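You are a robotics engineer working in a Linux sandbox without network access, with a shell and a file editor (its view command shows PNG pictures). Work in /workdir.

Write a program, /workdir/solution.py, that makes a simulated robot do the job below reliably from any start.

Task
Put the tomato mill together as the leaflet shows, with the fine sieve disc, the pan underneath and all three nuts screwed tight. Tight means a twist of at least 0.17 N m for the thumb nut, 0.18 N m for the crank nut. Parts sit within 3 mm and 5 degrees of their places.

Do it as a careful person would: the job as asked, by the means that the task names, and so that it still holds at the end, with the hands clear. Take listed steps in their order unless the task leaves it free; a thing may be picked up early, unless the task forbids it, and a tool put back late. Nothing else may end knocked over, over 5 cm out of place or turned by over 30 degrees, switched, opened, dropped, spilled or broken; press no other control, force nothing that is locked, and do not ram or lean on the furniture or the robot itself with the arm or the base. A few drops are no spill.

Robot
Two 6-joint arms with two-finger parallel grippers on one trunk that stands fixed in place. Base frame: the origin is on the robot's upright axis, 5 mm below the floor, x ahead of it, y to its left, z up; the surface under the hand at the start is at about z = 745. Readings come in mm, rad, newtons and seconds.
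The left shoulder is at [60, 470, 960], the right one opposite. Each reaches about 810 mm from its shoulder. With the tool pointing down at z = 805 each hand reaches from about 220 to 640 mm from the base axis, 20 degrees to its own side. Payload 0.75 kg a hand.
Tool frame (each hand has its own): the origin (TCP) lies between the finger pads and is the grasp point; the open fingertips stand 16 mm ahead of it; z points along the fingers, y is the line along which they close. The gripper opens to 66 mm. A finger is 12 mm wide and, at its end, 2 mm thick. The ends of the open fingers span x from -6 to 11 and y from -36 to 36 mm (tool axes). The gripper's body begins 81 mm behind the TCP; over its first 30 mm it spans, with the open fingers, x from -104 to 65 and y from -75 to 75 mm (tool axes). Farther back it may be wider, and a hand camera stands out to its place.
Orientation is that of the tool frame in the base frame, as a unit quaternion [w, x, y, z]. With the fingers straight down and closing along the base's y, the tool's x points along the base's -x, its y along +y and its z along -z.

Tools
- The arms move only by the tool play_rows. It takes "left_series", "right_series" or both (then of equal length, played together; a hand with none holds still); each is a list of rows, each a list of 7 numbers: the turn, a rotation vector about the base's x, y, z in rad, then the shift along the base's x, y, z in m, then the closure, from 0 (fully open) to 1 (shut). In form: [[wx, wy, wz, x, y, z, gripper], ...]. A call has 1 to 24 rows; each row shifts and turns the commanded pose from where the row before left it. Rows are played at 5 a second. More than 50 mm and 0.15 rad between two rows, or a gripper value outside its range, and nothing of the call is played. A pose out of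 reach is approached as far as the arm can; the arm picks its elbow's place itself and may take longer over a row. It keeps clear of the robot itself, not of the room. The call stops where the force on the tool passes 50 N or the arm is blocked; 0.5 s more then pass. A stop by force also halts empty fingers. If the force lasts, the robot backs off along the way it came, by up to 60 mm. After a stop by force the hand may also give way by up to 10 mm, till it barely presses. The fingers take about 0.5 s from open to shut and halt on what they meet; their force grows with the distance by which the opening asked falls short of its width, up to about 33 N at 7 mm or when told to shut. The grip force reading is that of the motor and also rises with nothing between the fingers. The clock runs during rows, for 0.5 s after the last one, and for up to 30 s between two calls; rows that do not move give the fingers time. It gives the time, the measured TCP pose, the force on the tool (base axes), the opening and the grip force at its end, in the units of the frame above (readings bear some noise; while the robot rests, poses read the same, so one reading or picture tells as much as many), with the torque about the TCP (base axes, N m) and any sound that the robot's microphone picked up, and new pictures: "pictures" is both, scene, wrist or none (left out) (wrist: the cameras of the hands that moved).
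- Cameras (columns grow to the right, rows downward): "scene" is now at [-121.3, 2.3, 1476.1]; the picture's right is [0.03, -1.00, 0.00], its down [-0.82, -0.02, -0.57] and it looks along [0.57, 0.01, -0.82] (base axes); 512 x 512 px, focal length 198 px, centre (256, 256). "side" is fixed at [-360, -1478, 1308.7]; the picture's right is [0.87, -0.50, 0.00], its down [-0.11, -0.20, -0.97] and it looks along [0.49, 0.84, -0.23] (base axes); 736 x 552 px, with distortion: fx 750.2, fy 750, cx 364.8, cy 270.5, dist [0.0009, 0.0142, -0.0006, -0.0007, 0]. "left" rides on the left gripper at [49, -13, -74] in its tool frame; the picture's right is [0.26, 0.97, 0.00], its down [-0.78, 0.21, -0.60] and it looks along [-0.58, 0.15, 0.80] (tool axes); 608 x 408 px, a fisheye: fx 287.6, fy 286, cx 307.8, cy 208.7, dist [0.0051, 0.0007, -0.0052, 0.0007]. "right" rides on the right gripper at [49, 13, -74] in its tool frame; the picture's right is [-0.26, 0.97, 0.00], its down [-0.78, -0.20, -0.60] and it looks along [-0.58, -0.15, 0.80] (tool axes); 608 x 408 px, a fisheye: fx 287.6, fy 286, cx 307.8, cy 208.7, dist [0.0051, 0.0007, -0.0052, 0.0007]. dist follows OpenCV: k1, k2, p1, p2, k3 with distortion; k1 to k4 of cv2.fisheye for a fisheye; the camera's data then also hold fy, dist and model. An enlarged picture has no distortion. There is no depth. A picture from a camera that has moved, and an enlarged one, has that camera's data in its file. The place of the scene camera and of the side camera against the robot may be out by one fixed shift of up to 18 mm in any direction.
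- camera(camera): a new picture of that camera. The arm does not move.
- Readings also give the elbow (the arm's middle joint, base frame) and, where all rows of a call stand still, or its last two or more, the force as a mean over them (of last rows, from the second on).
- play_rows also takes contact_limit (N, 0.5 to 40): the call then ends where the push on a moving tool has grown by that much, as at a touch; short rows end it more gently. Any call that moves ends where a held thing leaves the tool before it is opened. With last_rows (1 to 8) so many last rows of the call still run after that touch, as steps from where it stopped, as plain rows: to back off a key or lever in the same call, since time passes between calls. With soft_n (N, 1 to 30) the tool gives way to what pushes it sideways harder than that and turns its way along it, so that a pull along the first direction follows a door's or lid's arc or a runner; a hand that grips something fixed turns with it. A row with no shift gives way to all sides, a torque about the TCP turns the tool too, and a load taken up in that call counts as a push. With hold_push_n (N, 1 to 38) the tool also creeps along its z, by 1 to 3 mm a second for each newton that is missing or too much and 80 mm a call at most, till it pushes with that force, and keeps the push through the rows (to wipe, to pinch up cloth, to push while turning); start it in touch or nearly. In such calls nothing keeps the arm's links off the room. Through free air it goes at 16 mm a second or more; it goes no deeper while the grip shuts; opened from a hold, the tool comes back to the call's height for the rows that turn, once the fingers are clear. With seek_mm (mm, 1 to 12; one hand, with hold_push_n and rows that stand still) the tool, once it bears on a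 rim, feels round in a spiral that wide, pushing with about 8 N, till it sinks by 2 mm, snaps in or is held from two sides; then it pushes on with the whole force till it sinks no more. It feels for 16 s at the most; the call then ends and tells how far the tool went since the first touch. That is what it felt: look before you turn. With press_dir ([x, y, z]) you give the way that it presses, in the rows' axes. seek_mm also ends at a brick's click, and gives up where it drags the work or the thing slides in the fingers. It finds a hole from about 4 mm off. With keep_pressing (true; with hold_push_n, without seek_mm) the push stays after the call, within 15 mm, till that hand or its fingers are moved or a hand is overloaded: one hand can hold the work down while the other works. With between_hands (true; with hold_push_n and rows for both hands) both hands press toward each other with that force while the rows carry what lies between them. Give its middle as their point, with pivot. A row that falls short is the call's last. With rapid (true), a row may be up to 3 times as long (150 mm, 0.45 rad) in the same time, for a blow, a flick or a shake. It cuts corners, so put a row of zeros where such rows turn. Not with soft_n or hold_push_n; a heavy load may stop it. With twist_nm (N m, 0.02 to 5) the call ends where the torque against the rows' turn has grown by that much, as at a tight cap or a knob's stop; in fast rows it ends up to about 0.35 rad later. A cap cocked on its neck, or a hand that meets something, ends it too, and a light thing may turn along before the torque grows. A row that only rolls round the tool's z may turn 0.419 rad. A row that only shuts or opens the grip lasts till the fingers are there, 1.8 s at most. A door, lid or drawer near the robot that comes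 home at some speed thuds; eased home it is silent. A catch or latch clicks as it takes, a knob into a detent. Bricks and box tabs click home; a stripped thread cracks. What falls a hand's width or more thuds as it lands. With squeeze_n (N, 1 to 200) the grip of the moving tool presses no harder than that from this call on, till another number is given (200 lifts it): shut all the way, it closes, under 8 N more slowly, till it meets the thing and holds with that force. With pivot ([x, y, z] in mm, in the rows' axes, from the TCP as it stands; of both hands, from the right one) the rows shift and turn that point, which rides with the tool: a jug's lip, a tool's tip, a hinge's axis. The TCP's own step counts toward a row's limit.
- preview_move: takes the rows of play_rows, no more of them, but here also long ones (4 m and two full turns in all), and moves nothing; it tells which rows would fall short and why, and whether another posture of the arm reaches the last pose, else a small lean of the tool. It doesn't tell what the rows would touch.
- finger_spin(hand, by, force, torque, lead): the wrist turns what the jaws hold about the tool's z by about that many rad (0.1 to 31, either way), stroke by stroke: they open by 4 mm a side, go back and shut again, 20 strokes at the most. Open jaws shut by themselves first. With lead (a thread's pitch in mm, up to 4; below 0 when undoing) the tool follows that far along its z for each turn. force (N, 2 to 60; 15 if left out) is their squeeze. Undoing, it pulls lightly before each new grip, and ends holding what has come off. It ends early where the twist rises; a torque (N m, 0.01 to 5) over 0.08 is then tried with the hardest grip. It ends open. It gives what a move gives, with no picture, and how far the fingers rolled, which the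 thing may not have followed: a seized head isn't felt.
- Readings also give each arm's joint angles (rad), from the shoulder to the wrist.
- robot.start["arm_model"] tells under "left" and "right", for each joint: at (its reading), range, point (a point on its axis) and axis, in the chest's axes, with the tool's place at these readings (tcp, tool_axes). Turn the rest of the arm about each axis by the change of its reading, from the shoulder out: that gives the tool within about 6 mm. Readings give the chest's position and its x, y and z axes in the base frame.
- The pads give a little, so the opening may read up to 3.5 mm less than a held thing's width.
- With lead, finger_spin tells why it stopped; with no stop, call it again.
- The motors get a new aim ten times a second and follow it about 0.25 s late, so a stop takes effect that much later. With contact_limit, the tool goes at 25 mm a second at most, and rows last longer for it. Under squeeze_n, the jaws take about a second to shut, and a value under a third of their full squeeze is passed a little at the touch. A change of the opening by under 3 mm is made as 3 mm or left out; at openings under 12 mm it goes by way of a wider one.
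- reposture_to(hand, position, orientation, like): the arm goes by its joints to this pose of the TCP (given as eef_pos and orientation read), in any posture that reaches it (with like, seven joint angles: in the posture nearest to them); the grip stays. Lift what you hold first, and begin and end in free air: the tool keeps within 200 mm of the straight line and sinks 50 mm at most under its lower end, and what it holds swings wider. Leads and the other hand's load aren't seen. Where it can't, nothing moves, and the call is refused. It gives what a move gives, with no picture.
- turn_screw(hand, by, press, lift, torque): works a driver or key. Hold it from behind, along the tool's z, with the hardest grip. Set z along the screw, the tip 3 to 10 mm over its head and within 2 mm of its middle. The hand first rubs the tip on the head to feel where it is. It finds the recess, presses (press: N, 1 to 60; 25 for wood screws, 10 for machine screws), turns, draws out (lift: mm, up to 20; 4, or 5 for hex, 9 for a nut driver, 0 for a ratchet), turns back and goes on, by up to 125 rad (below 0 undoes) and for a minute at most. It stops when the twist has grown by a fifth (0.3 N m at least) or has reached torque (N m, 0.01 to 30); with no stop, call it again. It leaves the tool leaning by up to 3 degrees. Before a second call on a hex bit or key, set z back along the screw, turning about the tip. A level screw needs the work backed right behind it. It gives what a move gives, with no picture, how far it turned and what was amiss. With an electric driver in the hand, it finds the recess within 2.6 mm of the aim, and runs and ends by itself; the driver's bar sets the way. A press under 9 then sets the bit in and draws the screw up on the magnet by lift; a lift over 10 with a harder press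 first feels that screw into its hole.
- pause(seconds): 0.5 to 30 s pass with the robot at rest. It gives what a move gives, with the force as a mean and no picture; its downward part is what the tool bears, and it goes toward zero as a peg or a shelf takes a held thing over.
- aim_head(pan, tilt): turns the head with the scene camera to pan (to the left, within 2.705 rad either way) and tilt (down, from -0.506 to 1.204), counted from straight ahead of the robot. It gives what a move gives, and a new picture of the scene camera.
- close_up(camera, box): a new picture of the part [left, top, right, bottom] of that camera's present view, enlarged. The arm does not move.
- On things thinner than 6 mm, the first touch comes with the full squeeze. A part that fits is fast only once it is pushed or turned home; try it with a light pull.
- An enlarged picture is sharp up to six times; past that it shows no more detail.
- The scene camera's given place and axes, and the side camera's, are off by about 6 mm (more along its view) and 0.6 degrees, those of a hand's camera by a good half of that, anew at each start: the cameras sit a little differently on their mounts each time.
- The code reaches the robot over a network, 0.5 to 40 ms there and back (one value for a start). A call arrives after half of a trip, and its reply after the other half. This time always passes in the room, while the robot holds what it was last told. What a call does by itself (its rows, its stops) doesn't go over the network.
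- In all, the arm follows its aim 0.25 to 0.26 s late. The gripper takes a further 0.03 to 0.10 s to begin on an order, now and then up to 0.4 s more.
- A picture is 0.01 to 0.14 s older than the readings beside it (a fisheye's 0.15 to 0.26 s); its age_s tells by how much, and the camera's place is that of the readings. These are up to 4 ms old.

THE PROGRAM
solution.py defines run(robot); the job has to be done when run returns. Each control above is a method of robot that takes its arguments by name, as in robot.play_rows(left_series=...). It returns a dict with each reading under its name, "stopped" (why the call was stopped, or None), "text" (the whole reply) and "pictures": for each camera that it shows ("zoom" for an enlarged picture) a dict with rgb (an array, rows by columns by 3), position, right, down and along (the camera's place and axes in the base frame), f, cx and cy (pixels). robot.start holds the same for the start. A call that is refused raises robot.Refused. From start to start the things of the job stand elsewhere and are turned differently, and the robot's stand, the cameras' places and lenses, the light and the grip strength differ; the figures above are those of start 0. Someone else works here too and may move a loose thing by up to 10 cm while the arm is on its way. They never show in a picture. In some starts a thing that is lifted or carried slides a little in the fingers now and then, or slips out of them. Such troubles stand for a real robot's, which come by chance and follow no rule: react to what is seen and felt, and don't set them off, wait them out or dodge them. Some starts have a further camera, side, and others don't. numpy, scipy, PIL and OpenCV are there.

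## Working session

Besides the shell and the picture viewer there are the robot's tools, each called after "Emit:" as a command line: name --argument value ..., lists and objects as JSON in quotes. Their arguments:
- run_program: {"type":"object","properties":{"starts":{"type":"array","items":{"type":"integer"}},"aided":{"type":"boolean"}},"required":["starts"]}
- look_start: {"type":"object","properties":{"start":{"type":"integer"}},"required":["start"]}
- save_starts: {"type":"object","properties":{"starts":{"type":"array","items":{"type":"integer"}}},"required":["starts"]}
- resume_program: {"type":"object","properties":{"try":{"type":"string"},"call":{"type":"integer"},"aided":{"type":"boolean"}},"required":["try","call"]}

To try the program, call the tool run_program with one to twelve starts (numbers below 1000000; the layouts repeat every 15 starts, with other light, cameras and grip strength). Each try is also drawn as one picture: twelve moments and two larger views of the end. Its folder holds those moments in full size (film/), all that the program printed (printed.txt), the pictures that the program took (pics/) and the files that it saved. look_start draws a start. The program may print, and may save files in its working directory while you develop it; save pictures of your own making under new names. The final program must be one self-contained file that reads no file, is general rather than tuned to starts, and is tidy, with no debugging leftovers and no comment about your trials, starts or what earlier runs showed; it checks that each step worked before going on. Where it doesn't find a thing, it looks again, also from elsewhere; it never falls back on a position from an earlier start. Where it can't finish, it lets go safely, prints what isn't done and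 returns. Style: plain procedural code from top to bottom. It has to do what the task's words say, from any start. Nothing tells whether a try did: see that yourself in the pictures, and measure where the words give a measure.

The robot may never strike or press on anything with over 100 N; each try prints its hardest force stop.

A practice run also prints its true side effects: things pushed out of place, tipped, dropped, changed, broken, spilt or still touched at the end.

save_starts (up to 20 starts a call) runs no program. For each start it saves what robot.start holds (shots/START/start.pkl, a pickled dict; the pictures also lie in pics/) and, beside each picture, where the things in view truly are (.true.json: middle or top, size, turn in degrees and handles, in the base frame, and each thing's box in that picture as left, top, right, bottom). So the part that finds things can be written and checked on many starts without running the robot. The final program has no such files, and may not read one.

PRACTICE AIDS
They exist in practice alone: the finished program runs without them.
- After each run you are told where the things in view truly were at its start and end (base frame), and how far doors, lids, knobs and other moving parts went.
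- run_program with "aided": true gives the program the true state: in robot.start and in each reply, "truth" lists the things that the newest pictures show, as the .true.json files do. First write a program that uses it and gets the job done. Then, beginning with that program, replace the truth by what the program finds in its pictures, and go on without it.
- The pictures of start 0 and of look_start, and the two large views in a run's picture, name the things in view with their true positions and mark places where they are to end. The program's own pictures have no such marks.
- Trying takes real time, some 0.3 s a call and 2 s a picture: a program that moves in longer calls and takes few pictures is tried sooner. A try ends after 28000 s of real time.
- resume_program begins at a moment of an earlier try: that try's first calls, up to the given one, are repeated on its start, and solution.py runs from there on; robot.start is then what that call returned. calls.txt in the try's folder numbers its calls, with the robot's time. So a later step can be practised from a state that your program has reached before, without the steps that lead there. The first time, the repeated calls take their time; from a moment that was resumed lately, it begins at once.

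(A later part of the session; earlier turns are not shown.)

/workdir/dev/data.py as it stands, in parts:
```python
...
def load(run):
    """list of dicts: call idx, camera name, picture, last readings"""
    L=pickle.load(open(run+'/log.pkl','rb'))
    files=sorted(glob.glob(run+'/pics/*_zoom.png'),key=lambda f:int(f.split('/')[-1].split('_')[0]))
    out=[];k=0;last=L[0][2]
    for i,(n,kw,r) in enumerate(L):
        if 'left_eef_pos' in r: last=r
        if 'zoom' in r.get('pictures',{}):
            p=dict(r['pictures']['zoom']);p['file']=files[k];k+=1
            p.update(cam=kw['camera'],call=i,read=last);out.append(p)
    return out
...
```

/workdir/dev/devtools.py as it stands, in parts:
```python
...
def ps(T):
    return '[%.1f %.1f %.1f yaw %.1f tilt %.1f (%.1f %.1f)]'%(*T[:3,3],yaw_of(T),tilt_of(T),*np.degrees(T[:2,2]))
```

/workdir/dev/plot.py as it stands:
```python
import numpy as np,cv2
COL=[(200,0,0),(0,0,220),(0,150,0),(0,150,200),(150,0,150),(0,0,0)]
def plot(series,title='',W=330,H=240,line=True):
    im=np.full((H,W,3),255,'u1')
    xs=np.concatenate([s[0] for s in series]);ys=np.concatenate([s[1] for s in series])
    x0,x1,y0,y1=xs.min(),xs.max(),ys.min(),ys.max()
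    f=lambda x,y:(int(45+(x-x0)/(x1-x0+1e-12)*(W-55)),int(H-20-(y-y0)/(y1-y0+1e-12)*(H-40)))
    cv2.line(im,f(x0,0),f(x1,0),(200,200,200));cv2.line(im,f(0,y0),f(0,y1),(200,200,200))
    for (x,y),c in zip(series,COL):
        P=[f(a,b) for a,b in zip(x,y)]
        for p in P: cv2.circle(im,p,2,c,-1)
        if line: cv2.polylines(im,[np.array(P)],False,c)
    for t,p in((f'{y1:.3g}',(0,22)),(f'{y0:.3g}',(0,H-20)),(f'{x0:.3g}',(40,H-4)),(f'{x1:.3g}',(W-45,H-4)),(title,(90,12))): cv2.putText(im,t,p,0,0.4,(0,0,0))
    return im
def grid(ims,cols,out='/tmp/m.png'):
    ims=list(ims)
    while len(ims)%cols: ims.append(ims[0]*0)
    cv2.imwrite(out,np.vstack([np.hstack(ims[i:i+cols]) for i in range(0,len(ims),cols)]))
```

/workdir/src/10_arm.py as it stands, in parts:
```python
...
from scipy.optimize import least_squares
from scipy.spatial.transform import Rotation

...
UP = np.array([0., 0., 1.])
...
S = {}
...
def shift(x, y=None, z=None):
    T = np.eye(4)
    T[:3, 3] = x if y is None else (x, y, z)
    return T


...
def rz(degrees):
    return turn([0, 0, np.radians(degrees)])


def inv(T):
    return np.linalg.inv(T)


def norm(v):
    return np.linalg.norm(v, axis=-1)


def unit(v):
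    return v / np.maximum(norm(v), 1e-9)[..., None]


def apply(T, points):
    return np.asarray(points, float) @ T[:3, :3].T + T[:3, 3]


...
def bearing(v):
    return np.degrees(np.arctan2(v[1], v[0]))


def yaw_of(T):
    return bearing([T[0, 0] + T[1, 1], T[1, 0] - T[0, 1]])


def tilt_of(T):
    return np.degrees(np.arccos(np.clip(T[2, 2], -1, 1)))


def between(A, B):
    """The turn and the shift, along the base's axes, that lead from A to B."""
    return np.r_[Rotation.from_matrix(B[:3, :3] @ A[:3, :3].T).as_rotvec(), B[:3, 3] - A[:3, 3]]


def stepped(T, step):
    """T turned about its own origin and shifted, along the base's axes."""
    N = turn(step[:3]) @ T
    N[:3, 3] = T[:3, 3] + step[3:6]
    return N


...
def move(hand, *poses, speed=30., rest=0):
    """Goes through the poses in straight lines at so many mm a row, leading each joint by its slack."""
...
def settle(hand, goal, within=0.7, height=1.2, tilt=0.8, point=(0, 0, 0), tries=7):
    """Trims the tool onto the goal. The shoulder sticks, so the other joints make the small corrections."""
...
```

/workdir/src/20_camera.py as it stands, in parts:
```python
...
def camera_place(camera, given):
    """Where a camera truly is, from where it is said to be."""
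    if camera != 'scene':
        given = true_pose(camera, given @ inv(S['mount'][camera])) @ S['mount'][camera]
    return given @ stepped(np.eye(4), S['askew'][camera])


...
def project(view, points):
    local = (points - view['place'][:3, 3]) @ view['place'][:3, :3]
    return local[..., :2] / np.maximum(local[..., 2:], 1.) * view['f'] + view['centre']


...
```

```bash
cd /workdir
cat > dev/off.py <<'E'
import glob,pickle,sys,json
sys.path.insert(0,'/workdir/dev')
for _f in sorted(glob.glob('/workdir/src/[1-8]*.py')): exec(compile(open(_f).read(),_f,'exec'))
from plot import plot,grid
np.set_printoptions(precision=2,suppress=True,linewidth=170)
def rundir(run): return run if '/' in run else glob.glob('/workdir/runs/%03d_start%s'%(int(run.split('_')[0]),run.split('_')[1]))[0]
def views(run,state='end',load=True):
    run=rundir(run)
    S.update(pickle.load(open(run+'/state_%s.pkl'%state,'rb')))
    V=pickle.load(open(run+'/views.pkl','rb'))
    files=sorted(glob.glob(run+'/pics/*_zoom.png'),key=lambda f:int(f.split('/')[-1].split('_')[0]))
    own=sorted(glob.glob(run+'/v_*.jpg'))
    if own: files=own
    for v,f in zip(V,files):
        v['file']=f;v['place']=camera_place(v['camera'],v['given'])
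        if load: v['rgb']=cv2.imread(f)[...,::-1].copy()
    if len(files)!=len(V): print('files',len(files),'views',len(V))
    return V
def ps(T):
    return '[%.1f %.1f %.1f yaw %.1f tilt %.1f (%.1f %.1f)]'%(*T[:3,3],yaw_of(T),tilt_of(T),*np.degrees(T[:2,2]))
def tile(v,im=None,size=400,text=''):
    im=(v['rgb'] if im is None else im)[...,::-1]
    if v['camera']!='scene': im=im[::-1,::-1]
    im=cv2.resize(np.ascontiguousarray(im),(size,size),interpolation=cv2.INTER_AREA if size<im.shape[0] else cv2.INTER_CUBIC)
    cv2.putText(im,'%s %s %s %s'%(v.get('id',''),v['camera'][0],v.get('tag',''),text),(3,14),0,0.45,(255,255,0),1)
    return im
E
cat > /tmp/a.py <<'E'
exec(open('dev/off.py').read())
V=views('9_0')
W=[v for v in V if v['tag'] and not v['tag'].startswith('scene')]
grid([tile(W[i],size=400) for i in (0,1,4,7,9,10,12,13,15,16,17,19,21,24,27,30)],4)
E
python3 /tmp/a.py
```

```text
(no output)
```

View /tmp/m.png

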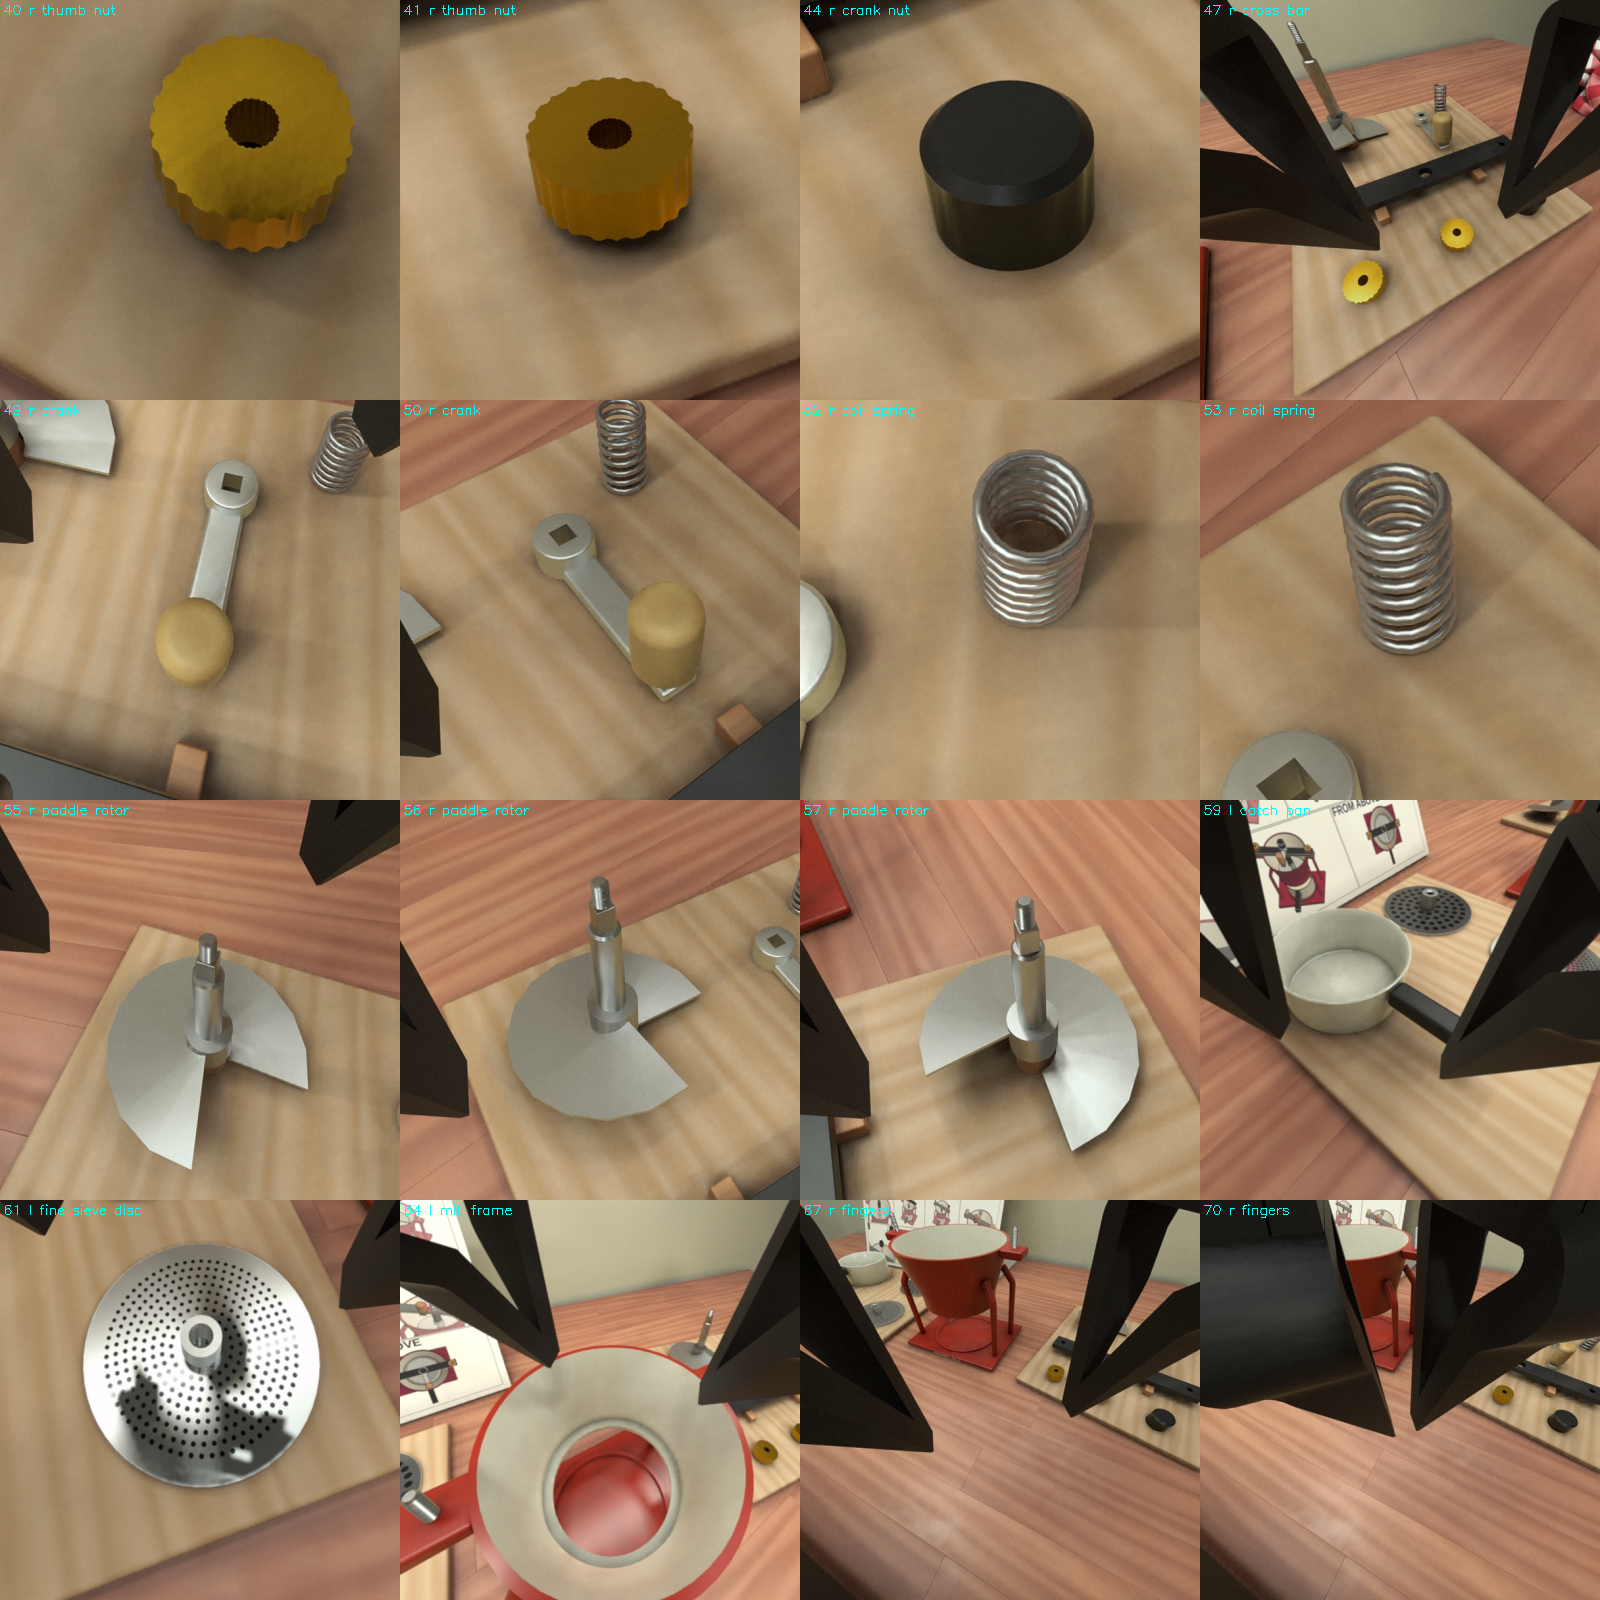

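```bash
cd /workdir; sed -i 's/^from scipy.spatial.transform import Rotation/from scipy.spatial import ConvexHull\nfrom scipy.spatial.transform import Rotation/' src/10_arm.py
cat > src/30_shapes.py <<'E'
# ---------------------------------------------------------------- shapes
# A shape is a list of edges, of round sides (their outline depends on the view) and of solids that hide edges.

def path(points, spacing=1.5):
    points = np.array(points, float)
    along = np.r_[0, np.cumsum(norm(np.diff(points, axis=0)))]
    count = int(np.clip(along[-1] / spacing, 2, 3 * np.sqrt(along[-1]) + 20))
    stops = np.array([np.interp(np.linspace(0, along[-1], 2 * count + 1), along, axis) for axis in points.T]).T
    return [('edge', stops[1::2], unit(np.diff(stops[::2], axis=0)))]


def circle(r, z, x=0., y=0., start=0., end=360., count=120):
    a = np.radians(np.linspace(start, end, count + 1))
    return np.c_[x + r * np.cos(a), y + r * np.sin(a), z + 0 * a]


def ring(r, z, x=0., y=0.):
    return path(circle(r, z, x, y), min(1.5, r / 3))


def oblong(x0, x1, y0, y1, z):
    corners = [(x0, y0, z), (x1, y0, z), (x1, y1, z), (x0, y1, z)]
    return sum((path([corners[k - 1], corners[k]]) for k in range(4)), [])


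def solid(*points):
    points = np.vstack(points)
    return [('solid', np.unique(ConvexHull(points).equations.round(5), axis=0), points)]


def block(x0, x1, y0, y1, z0, z1):
    return solid([(x, y, z) for x in (x0, x1) for y in (y0, y1) for z in (z0, z1)])


def box(x0, x1, y0, y1, z0, z1):
    posts = sum((path([(x, y, z0), (x, y, z1)]) for x in (x0, x1) for y in (y0, y1)), [])
    return oblong(x0, x1, y0, y1, z0) + oblong(x0, x1, y0, y1, z1) + posts + block(x0, x1, y0, y1, z0, z1)


def side(r0, z0, r1, z1, x=0., y=0.):
    count = int(np.clip((z1 - z0) / 1.5, 2, 20))
    share = (np.arange(count) + 0.5) / count
    return [('side', np.c_[x + 0 * share, y + 0 * share, z0 + (z1 - z0) * share],
             (r0 + (r1 - r0) * share, (r1 - r0) / (z1 - z0)))]


def rod(r, z0, z1, x=0., y=0.):
    return side(r, z0, r, z1, x, y) + solid(circle(r, z0, x, y, count=24), circle(r, z1, x, y, count=24))


def drum(r, z0, z1, x=0., y=0.):
    return rod(r, z0, z1, x, y) + ring(r, z0, x, y) + ring(r, z1, x, y)


def wall(r0, z0, r1, z1, thickness):
    rims = ((r0, z0), (r0 - thickness, z0), (r1, z1), (r1 - thickness, z1))
    return sum((solid(*[circle(r, z, 0, 0, a, a + 20, 2) for r, z in rims]) for a in range(0, 360, 20)),
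               side(r0, z0, r1, z1))


def blade(r, start, end, z0, z1):
    rim = circle(r, np.linspace(z0, z1, 15), 0, 0, start, end, 14)
    root = rim * [0.22, 0.22, 1]
    shape = path(rim) + path([root[0], rim[0]]) + path([root[-1], rim[-1]])
    for k in range(14):
        top = np.r_[rim[k:k + 2], root[k:k + 2]]
        shape += solid(top, top - 1.5 * UP)
    return shape


E
cat > src/31_parts.py <<'E'
# Each thing stands on its origin, with x pointing away from its front; sizes are scaled to what is seen.
SHAPES = {
    'frame': box(-76, 76, -76, 76, 1, 7) + ring(51, 11) + ring(54.5, 11) + ring(55, 69) + ring(46, 72)
    + wall(55, 69, 55, 89, 3) + wall(55, 89, 74, 146, 3) + ring(74, 146) + ring(71, 146)
    + sum((rod(4.5, 8, 95, 42 * i, 64 * j) for i in (-1, 1) for j in (-1, 1)), [])
    + sum((box(-12, 12, 75 * j, 100.5 * j, 138, 146) + rod(3, 146, 164, 0, 86 * j) + ring(2.4, 165, 0, 86 * j)
           for j in (-1, 1)), []),
    'pan': wall(49, 2, 50.5, 41, 2) + ring(52, 43.5) + ring(49, 44) + ring(49, 1.5)
    + box(-126, -53, -9, 9, 31, 41),
    'disc': drum(51, 0, 2) + drum(7.6, 2, 18) + ring(4.3, 18),
    'rotor': drum(10, 14, 33) + rod(5.6, 33, 78) + ring(5.6, 78) + box(-4, 4, -4, 4, 79, 89) + rod(3, 89, 99)
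    + ring(2.4, 100) + blade(46, -90, 180, 2, 28),
    'spring': rod(8.8, 1, 32) + ring(9, 31.5) + ring(7, 31.5) + ring(9, 1),
    'bar': box(-12.3, 12.3, -100.5, 100.5, 0, 7.6) + ring(6.3, 7.6) + ring(3.6, 7.6, 0, 86) + ring(3.6, 7.6, 0, -86),
    'thumb nut': drum(11.7, 3.5, 13.2) + ring(3.1, 13.2) + rod(7, 0, 3.5),
    'crank': drum(10.4, 0, 9.5) + oblong(-4.1, 4.1, -4.1, 4.1, 10) + box(-66, -10, -7.5, 7.5, 0.3, 4.2)
    + rod(10.4, 10, 33, -58),
    'crank nut': drum(12.3, 0, 14) + ring(10.3, 16),
}


E
cat > src/40_see.py <<'E'
# ---------------------------------------------------------------- fitting shapes to pictures

FINGER = solid([(-6, 0, 16), (6, 0, 16), (-6, 2, 16), (6, 2, 16), (-16, 0, -60), (24, 0, -60),
                (-16, 38, -60), (24, 38, -60)])
PALM = block(-35, 35, -75, 75, -200, -81)


def sized(T):
    return T @ np.diag([S['scale']] * 3 + [1])


def hidden(points, eye, shape, T, margin):
    """Which of the points the shape hides from the eye."""
    points, eye = apply(inv(T), points), apply(inv(T), eye)
    out = np.zeros(len(points), bool)
    for kind, planes, _ in shape:
        if kind == 'solid':
            start = points @ planes[:, :3].T + planes[:, 3] - margin
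            slope = (eye - points) @ planes[:, :3].T
            cross = -start / np.where(abs(slope) < 1e-9, 1e-9, slope)
            out |= np.where(slope < 0, cross, 0).max(1, initial=0) < np.where(slope >= 0, cross, 1).min(1, initial=1)
    return out


def outline(view, shape, T, others=()):
    """The points and directions, in the shape's own frame, of the edges that a picture should show."""
    eye = view['place'][:3, 3]
    points, directions = [], []
    for kind, at, more in shape:
        if kind == 'edge':
            points.append(at)
            directions.append(more)
        elif kind == 'side':
            radius, slope = more
            toward = apply(inv(sized(T)), eye) - at[0]
            cosine = (radius[0] + slope * toward[2]) / max(norm(toward[:2]), 1e-6)
            for way in (-1, 1) if abs(cosine) < 1 else ():
                outward = rz(bearing(toward) + way * np.degrees(np.arccos(cosine)))[:3, 0]
                points.append(at + radius[:, None] * outward)
                directions.append(np.tile(unit(UP + slope * outward), (len(at), 1)))
    points, directions = np.vstack(points), np.vstack(directions)
    world = apply(sized(T), points)
    blocked = hidden(world, eye, shape, sized(T), -0.15)
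    for other, place in others:
        blocked |= hidden(world, eye, other, sized(place), -0.15)
    for place, opening in view['hands']:
        blocked |= hidden(world, eye, PALM, place, 0)
        for way in (-1, 1):
            blocked |= hidden(world, eye, FINGER, place @ np.diag([1, way, 1, 1]) @ shift(0, opening / 2, 0), 0.7)
    return points[~blocked], directions[~blocked]


def in_picture(view, T, points, directions):
    """The pixels of edge points, the edges' normals there, and which of them lie inside the picture."""
    pixels = project(view, apply(sized(T), points))
    along = project(view, apply(sized(T), points + 0.1 * directions)) - pixels
    inside = ((pixels > 4) & (pixels < len(view['rgb']) - 5)).all(1)
    return pixels, unit(along[:, ::-1] * [1, -1]), inside


def pixels_per_mm(view, point):
    return view['f'] / max(apply(inv(view['place']), point)[2], 10.)


def sample(image, pixels):
    flat = pixels.reshape(-1, pixels.shape[-2], 2).astype(np.float32)
    return cv2.remap(image, flat, None, cv2.INTER_LINEAR).reshape(pixels.shape[:-1] + image.shape[2:])


def slopes(view):
    """The picture's colour gradient as its products xx, xy and yy."""
    if 'slopes' not in view:
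        tones = cv2.GaussianBlur(np.log(view['rgb'].astype(np.float32) + 30), (0, 0), 1.1)
        tones = 2.5 * tones - 1.5 * tones.mean(2, keepdims=True)
        gx, gy = cv2.Sobel(tones, -1, 1, 0) / 8, cv2.Sobel(tones, -1, 0, 1) / 8
        view['slopes'] = np.dstack([(gx * gx).mean(2), (gx * gy).mean(2), (gy * gy).mean(2)])
    return view['slopes']


def edge_field(view, blur):
    """The doubled direction of the nearest edge at each pixel, of length 1 where the edge is plain."""
    key = ('field', round(blur, 1))
    if key not in view:
        xx, xy, yy = cv2.GaussianBlur(slopes(view), (0, 0), blur).transpose(2, 0, 1)
        view[key] = np.dstack([xx - yy, 2 * xy]) / (xx + yy + np.float32(0.0005 / np.hypot(1, blur)))[..., None]
    return view[key]


def agreement(view, pixels, normals, blur):
    field = sample(edge_field(view, max(blur, 0.6)), pixels)
    return field[..., 0] * (normals[..., 0] ** 2 - normals[..., 1] ** 2) + field[..., 1] * 2 * normals.prod(-1)


def scan(view, shape, T, reach, step, turns=(0,), others=()):
    """Slides and turns a shape over the level it stands on; gives the best score and its pose."""
    spots = np.arange(-reach, reach + step / 2, step)
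    offsets = np.array([(x, y, 0) for x in spots for y in spots])
    best = (-1, T)
    for angle in turns:
        pose = T @ rz(angle)
        points, directions = outline(view, shape, pose, others)
        _, normals, inside = in_picture(view, pose, points, directions)
        use = np.nonzero(inside)[0][::1 + inside.sum() // 250]
        if len(use) < 12:
            continue
        pixels = project(view, apply(sized(pose), points[use]) + offsets[:, None])
        scores = agreement(view, pixels, normals[use], 0.4 * step * pixels_per_mm(view, T[:3, 3])).mean(1)
        if scores.max() > best[0]:
            best = (scores.max(), shift(offsets[scores.argmax()]) @ pose)
    return best


def nearest_edges(view, pixels, normals, reach):
    """How far along each normal the likeliest edge lies, in pixels, and how plain it is."""
    steps = np.arange(-np.ceil(2 * reach), np.ceil(2 * reach) + 0.1)
    xx, xy, yy = sample(slopes(view), pixels[:, None] + steps[:, None] * normals[:, None]).transpose(2, 0, 1)
    nx, ny = normals.T[:, :, None]
    across = np.sqrt(np.maximum((xx - yy) * (nx * nx - ny * ny) + 4 * xy * nx * ny, 0))
    left, middle, right = across[:, :-2], across[:, 1:-1], across[:, 2:]
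    plain = np.where((middle >= left) & (middle > right), middle ** 2 / (middle ** 2 + 0.02 ** 2), 0)
    pick = np.arange(len(pixels)), (plain * middle ** 0.3 * np.exp(-0.5 * (steps[1:-1] / reach) ** 2)).argmax(1)
    fraction = (right - left)[pick] / np.maximum(2 * (2 * middle - left - right)[pick], 1e-9)
    return steps[1:-1][pick[1]] + np.clip(fraction, -0.5, 0.5), plain[pick]


def fit(views, shape, T, spread, others=(), reach=1.5, expected=None):
    """Fits a shape's edges to pictures. The spread tells how far it may turn (degrees) and shift (mm) from
    the expected pose, along its own axes. Gives the share of its edges that were found, and its pose."""
    expected = T if expected is None else expected
    spread = np.r_[np.radians(spread[:3]), spread[3:]]
    found = 0
    for index, width in enumerate(np.geomspace(reach, 0.2, 7)):
        if index in (0, 3):
            outlines = [outline(view, shape, T, others) for view in views]
        rows, misses, hits = [np.diag(1 / spread)], [-between(np.eye(4), inv(expected) @ T) / spread], []
        for view, (points, directions) in zip(views, outlines):
            pixels, normals, inside = in_picture(view, T, points, directions)
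            if inside.sum() < 6:
                continue
            points, pixels, normals = points[inside], pixels[inside], normals[inside]
            zoom = pixels_per_mm(view, apply(sized(T), points.mean(0)))
            window = max(width * zoom, 1.5)
            miss, plain = nearest_edges(view, pixels, normals, window)
            J = np.array([((project(view, apply(sized(T @ stepped(np.eye(4), 1e-3 * e)), points)) - pixels)
                           * normals).sum(1) / 1e-3 for e in np.eye(6)]).T
            weight = np.sqrt(plain / (1 + (miss / (0.7 * window)) ** 2)) / max(0.5 * zoom, 1.5)
            rows.append(J * weight[:, None])
            misses.append(miss * weight)
            hits.append(np.sqrt(plain) * (abs(miss) < max(0.35 * zoom, 1.2)))
        if sum(map(len, hits)) < 12:
            return 0., T
        T = T @ stepped(np.eye(4), np.linalg.lstsq(np.vstack(rows), np.concatenate(misses), rcond=None)[0])
        found = np.concatenate(hits).mean()
    return found, T


E
cat >> dev/off.py <<'E'
def draw(v,items,size=500,text='',others=()):
    k=size/len(v['rgb']);im=cv2.resize(v['rgb'],(size,size),interpolation=cv2.INTER_AREA if k<1 else cv2.INTER_CUBIC)
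    for n,(shape,T) in enumerate(items):
        if isinstance(shape,str): shape=SHAPES[shape]
        P,D=outline(v,shape,T,others)
        for p in (project(v,apply(sized(T),P))+0.5)*k-0.5:
            if abs(p).max()<5000: cv2.circle(im,tuple(np.round(p*16).astype(int)),12,[(0,255,0),(0,255,255),(255,0,255)][n%3],-1,cv2.LINE_AA,4)
    return tile(v,im,size,text)
NAMES={'mill frame':'frame','catch pan':'pan','fine sieve disc':'disc','paddle rotor':'rotor','coil spring':'spring','cross bar':'bar','crank':'crank','thumb nut':'thumb nut','crank nut':'crank nut'}
def true_T(t,s=1):
    n=NAMES[t['name']]
    return shift(*t['centre'][:2],t['foot_top_z'][0])@rz(t['yaw']+90)@shift({'pan':37.5,'crank':29}.get(n,0)*s,0,0)
def truths(start):
    seen={}
    for f in glob.glob(f'/workdir/shots/{start%15}/pics/*.true.json'):
        for t in json.load(open(f))['things']: seen[(t['name'],tuple(t['centre']))]=t
    return list(seen.values())
E
cat > /tmp/a.py <<'E'
exec(open('dev/off.py').read())
V=views('9_0');S['scale']=1
ims=[]
for t in truths(0):
    if t['name'] not in NAMES: continue
    n=NAMES[t['name']];W=[v for v in V if v['tag'] in(t['name'],'scene '+t['name'])]
    T=true_T(t)
    if n=='thumb nut' and t['centre'][1]<-200: continue
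    sc,T2=fit(W,SHAPES[n],T,[.3,.3,3,3,3,3],reach=3)
    print(n,round(sc,2),ps(T),ps(T2))
    ims+=[draw(v,[(n,T2)],400) for v in (W[0:3] if n in('frame',) else W[1:3] if n in('rotor','crank','pan','bar','disc') else W[2:3])]
grid(ims,4)
E
python3 /tmp/a.py
```

```text
frame 0.2 [499.0 21.0 745.0 yaw 1.0 tilt 0.0 (0.0 0.0)] [499.8 20.8 746.5 yaw 1.0 tilt 0.2 (-0.2 -0.1)]
pan 0.28 [591.5 367.7 756.0 yaw 1.0 tilt 0.0 (0.0 0.0)] [596.0 365.9 757.5 yaw 0.9 tilt 0.5 (-0.5 -0.2)]
disc 0.18 [475.0 216.0 756.0 yaw 1.0 tilt 0.0 (0.0 0.0)] [475.3 215.5 755.9 yaw 1.0 tilt 0.2 (-0.2 -0.1)]
rotor 0.28 [616.0 -200.0 759.0 yaw -9.0 tilt 0.0 (0.0 0.0)] [618.2 -202.9 762.1 yaw -10.0 tilt 1.9 (-1.5 1.2)]
spring 0.42 [619.0 -335.0 755.0 yaw -9.0 tilt 0.0 (0.0 0.0)] [620.5 -337.1 753.7 yaw -9.0 tilt 0.1 (0.0 0.0)]
bar 0.32 [510.0 -236.0 764.0 yaw -9.0 tilt 0.0 (0.0 0.0)] [511.2 -239.2 762.2 yaw -9.2 tilt 0.1 (-0.0 -0.1)]
crank 0.3 [606.6 -294.5 755.0 yaw -9.0 tilt 0.0 (0.0 0.0)] [607.3 -296.7 755.6 yaw -8.8 tilt 0.1 (0.1 -0.0)]
thumb nut 0.39 [460.0 -156.0 755.0 yaw -9.0 tilt 0.0 (0.0 0.0)] [460.1 -158.2 754.5 yaw -9.0 tilt 0.0 (0.0 -0.0)]
crank nut 0.7 [438.0 -292.0 755.0 yaw -9.0 tilt 0.0 (0.0 0.0)] [442.7 -295.9 756.0 yaw -8.6 tilt 0.1 (-0.0 -0.0)]
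```

View /tmp/m.png

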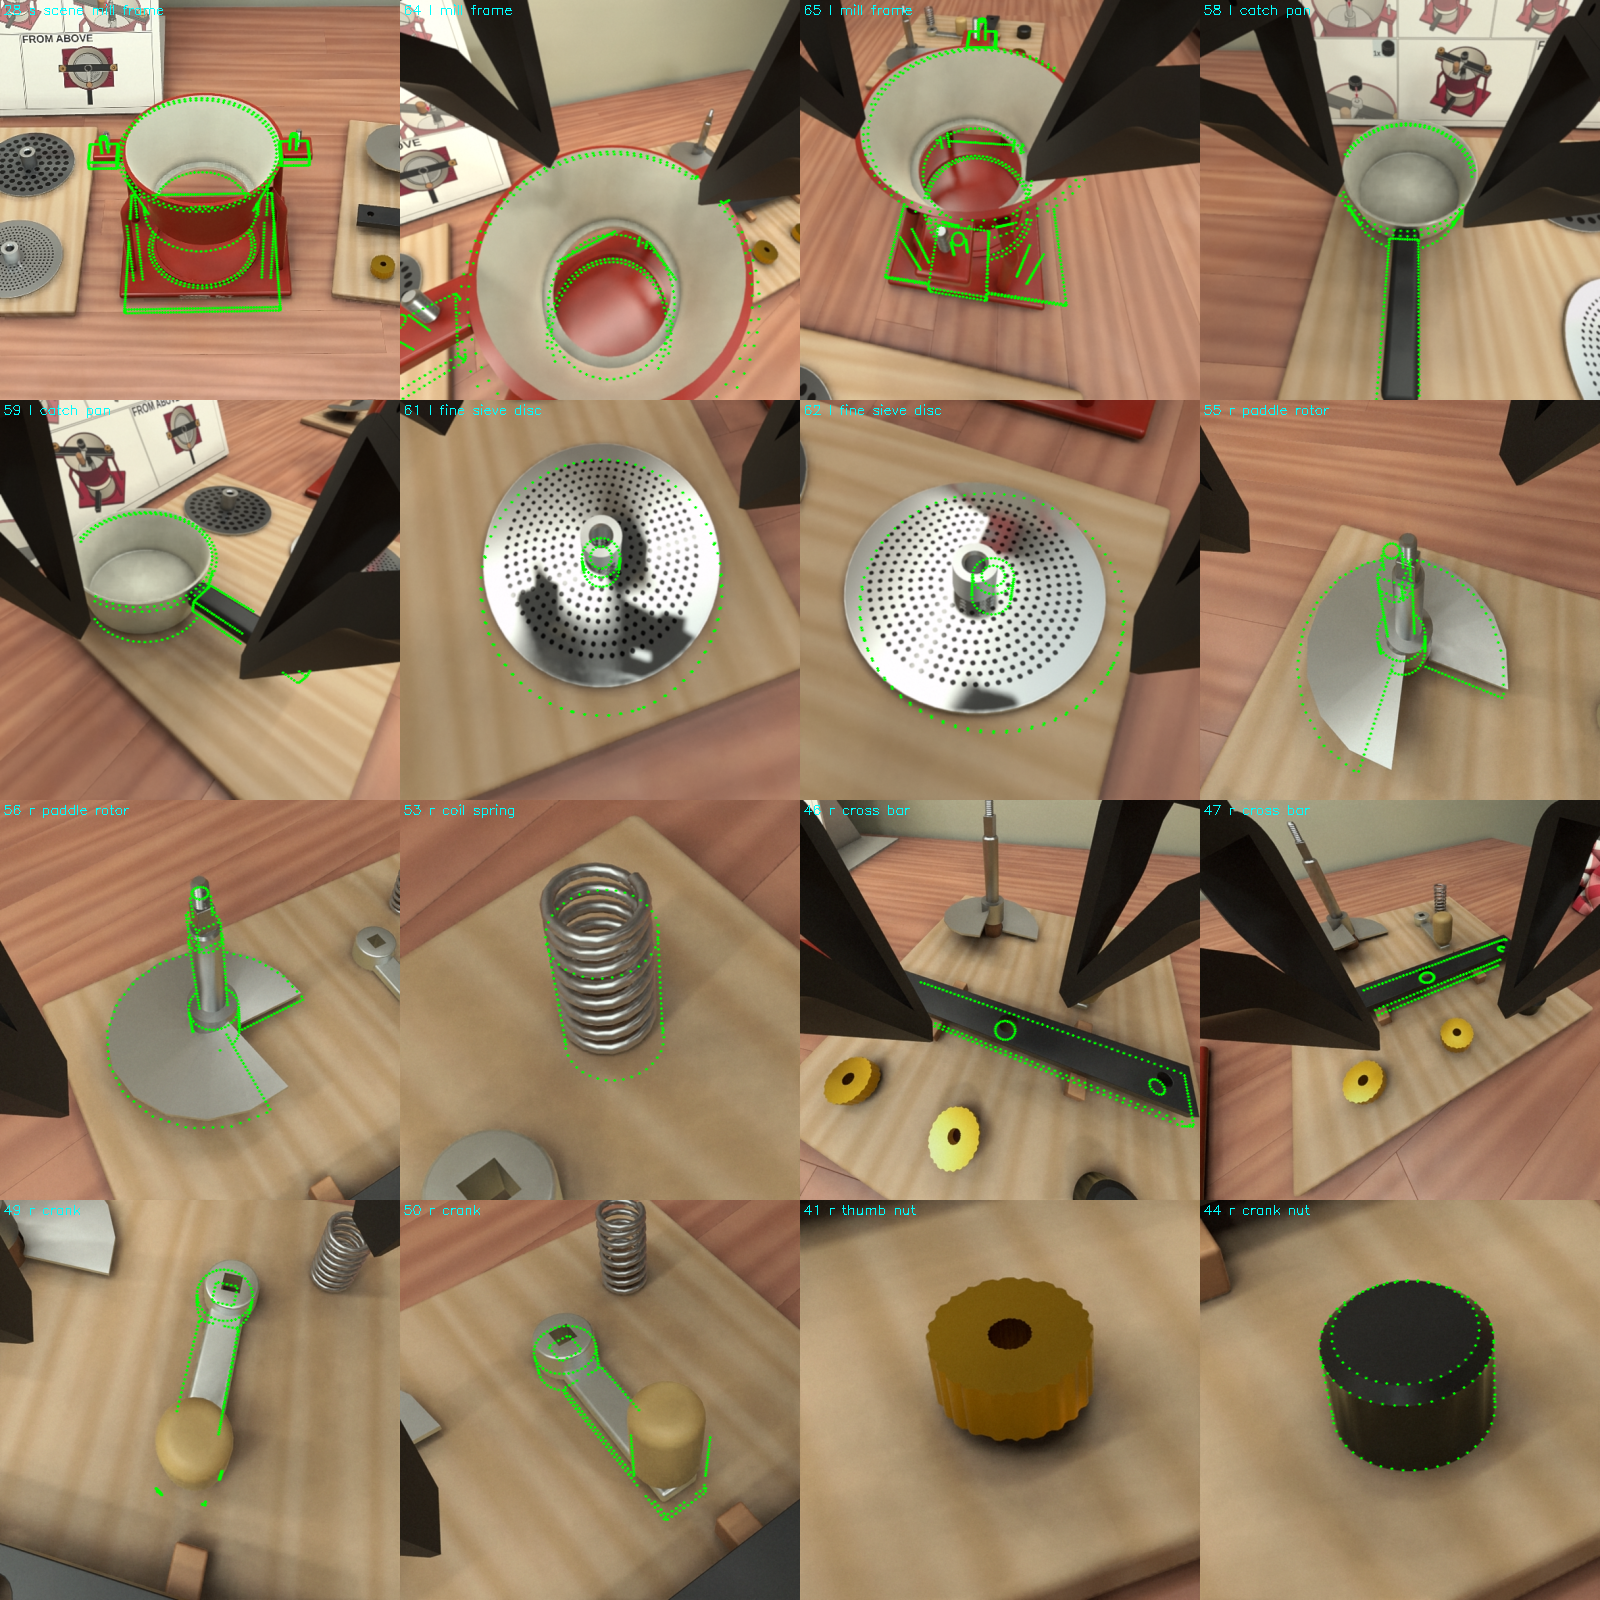

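```bash
cd /workdir && ls && ls src dev runs && wc -l src/*.py dev/*.py
```

```text
__pycache__
dev
pics
runs
shots
solution.py
src
start0
dev:
base0.py
build.sh
data.py
devtools.py
e1.py
e2.py
e3.py
e4.py
e5.py
fitkin.py
fric.py
kin.py
kin0.py
log.py
mont.py
off.py
ortho.py
plot.py
sfm.py
tab.py
trace.py

runs:
002_start1
003_start0
004_start0
005_start0
005_start15
006_start0
007_start1
007_start2
008_start0
008_start13
008_start6
009_start0
009_start5

src:
10_arm.py
20_camera.py
30_shapes.py
31_parts.py
40_see.py
  223 src/10_arm.py
  159 src/20_camera.py
   70 src/30_shapes.py
   21 src/31_parts.py
  156 src/40_see.py
   46 dev/base0.py
   13 dev/data.py
   19 dev/devtools.py
   13 dev/e1.py
   19 dev/e2.py
   20 dev/e3.py
   25 dev/e4.py
   28 dev/e5.py
   40 dev/fitkin.py
   38 dev/fric.py
   24 dev/kin.py
   17 dev/kin0.py
   28 dev/log.py
   15 dev/mont.py
   43 dev/off.py
   14 dev/ortho.py
   18 dev/plot.py
   53 dev/sfm.py
   14 dev/tab.py
   15 dev/trace.py
 1131 total
```

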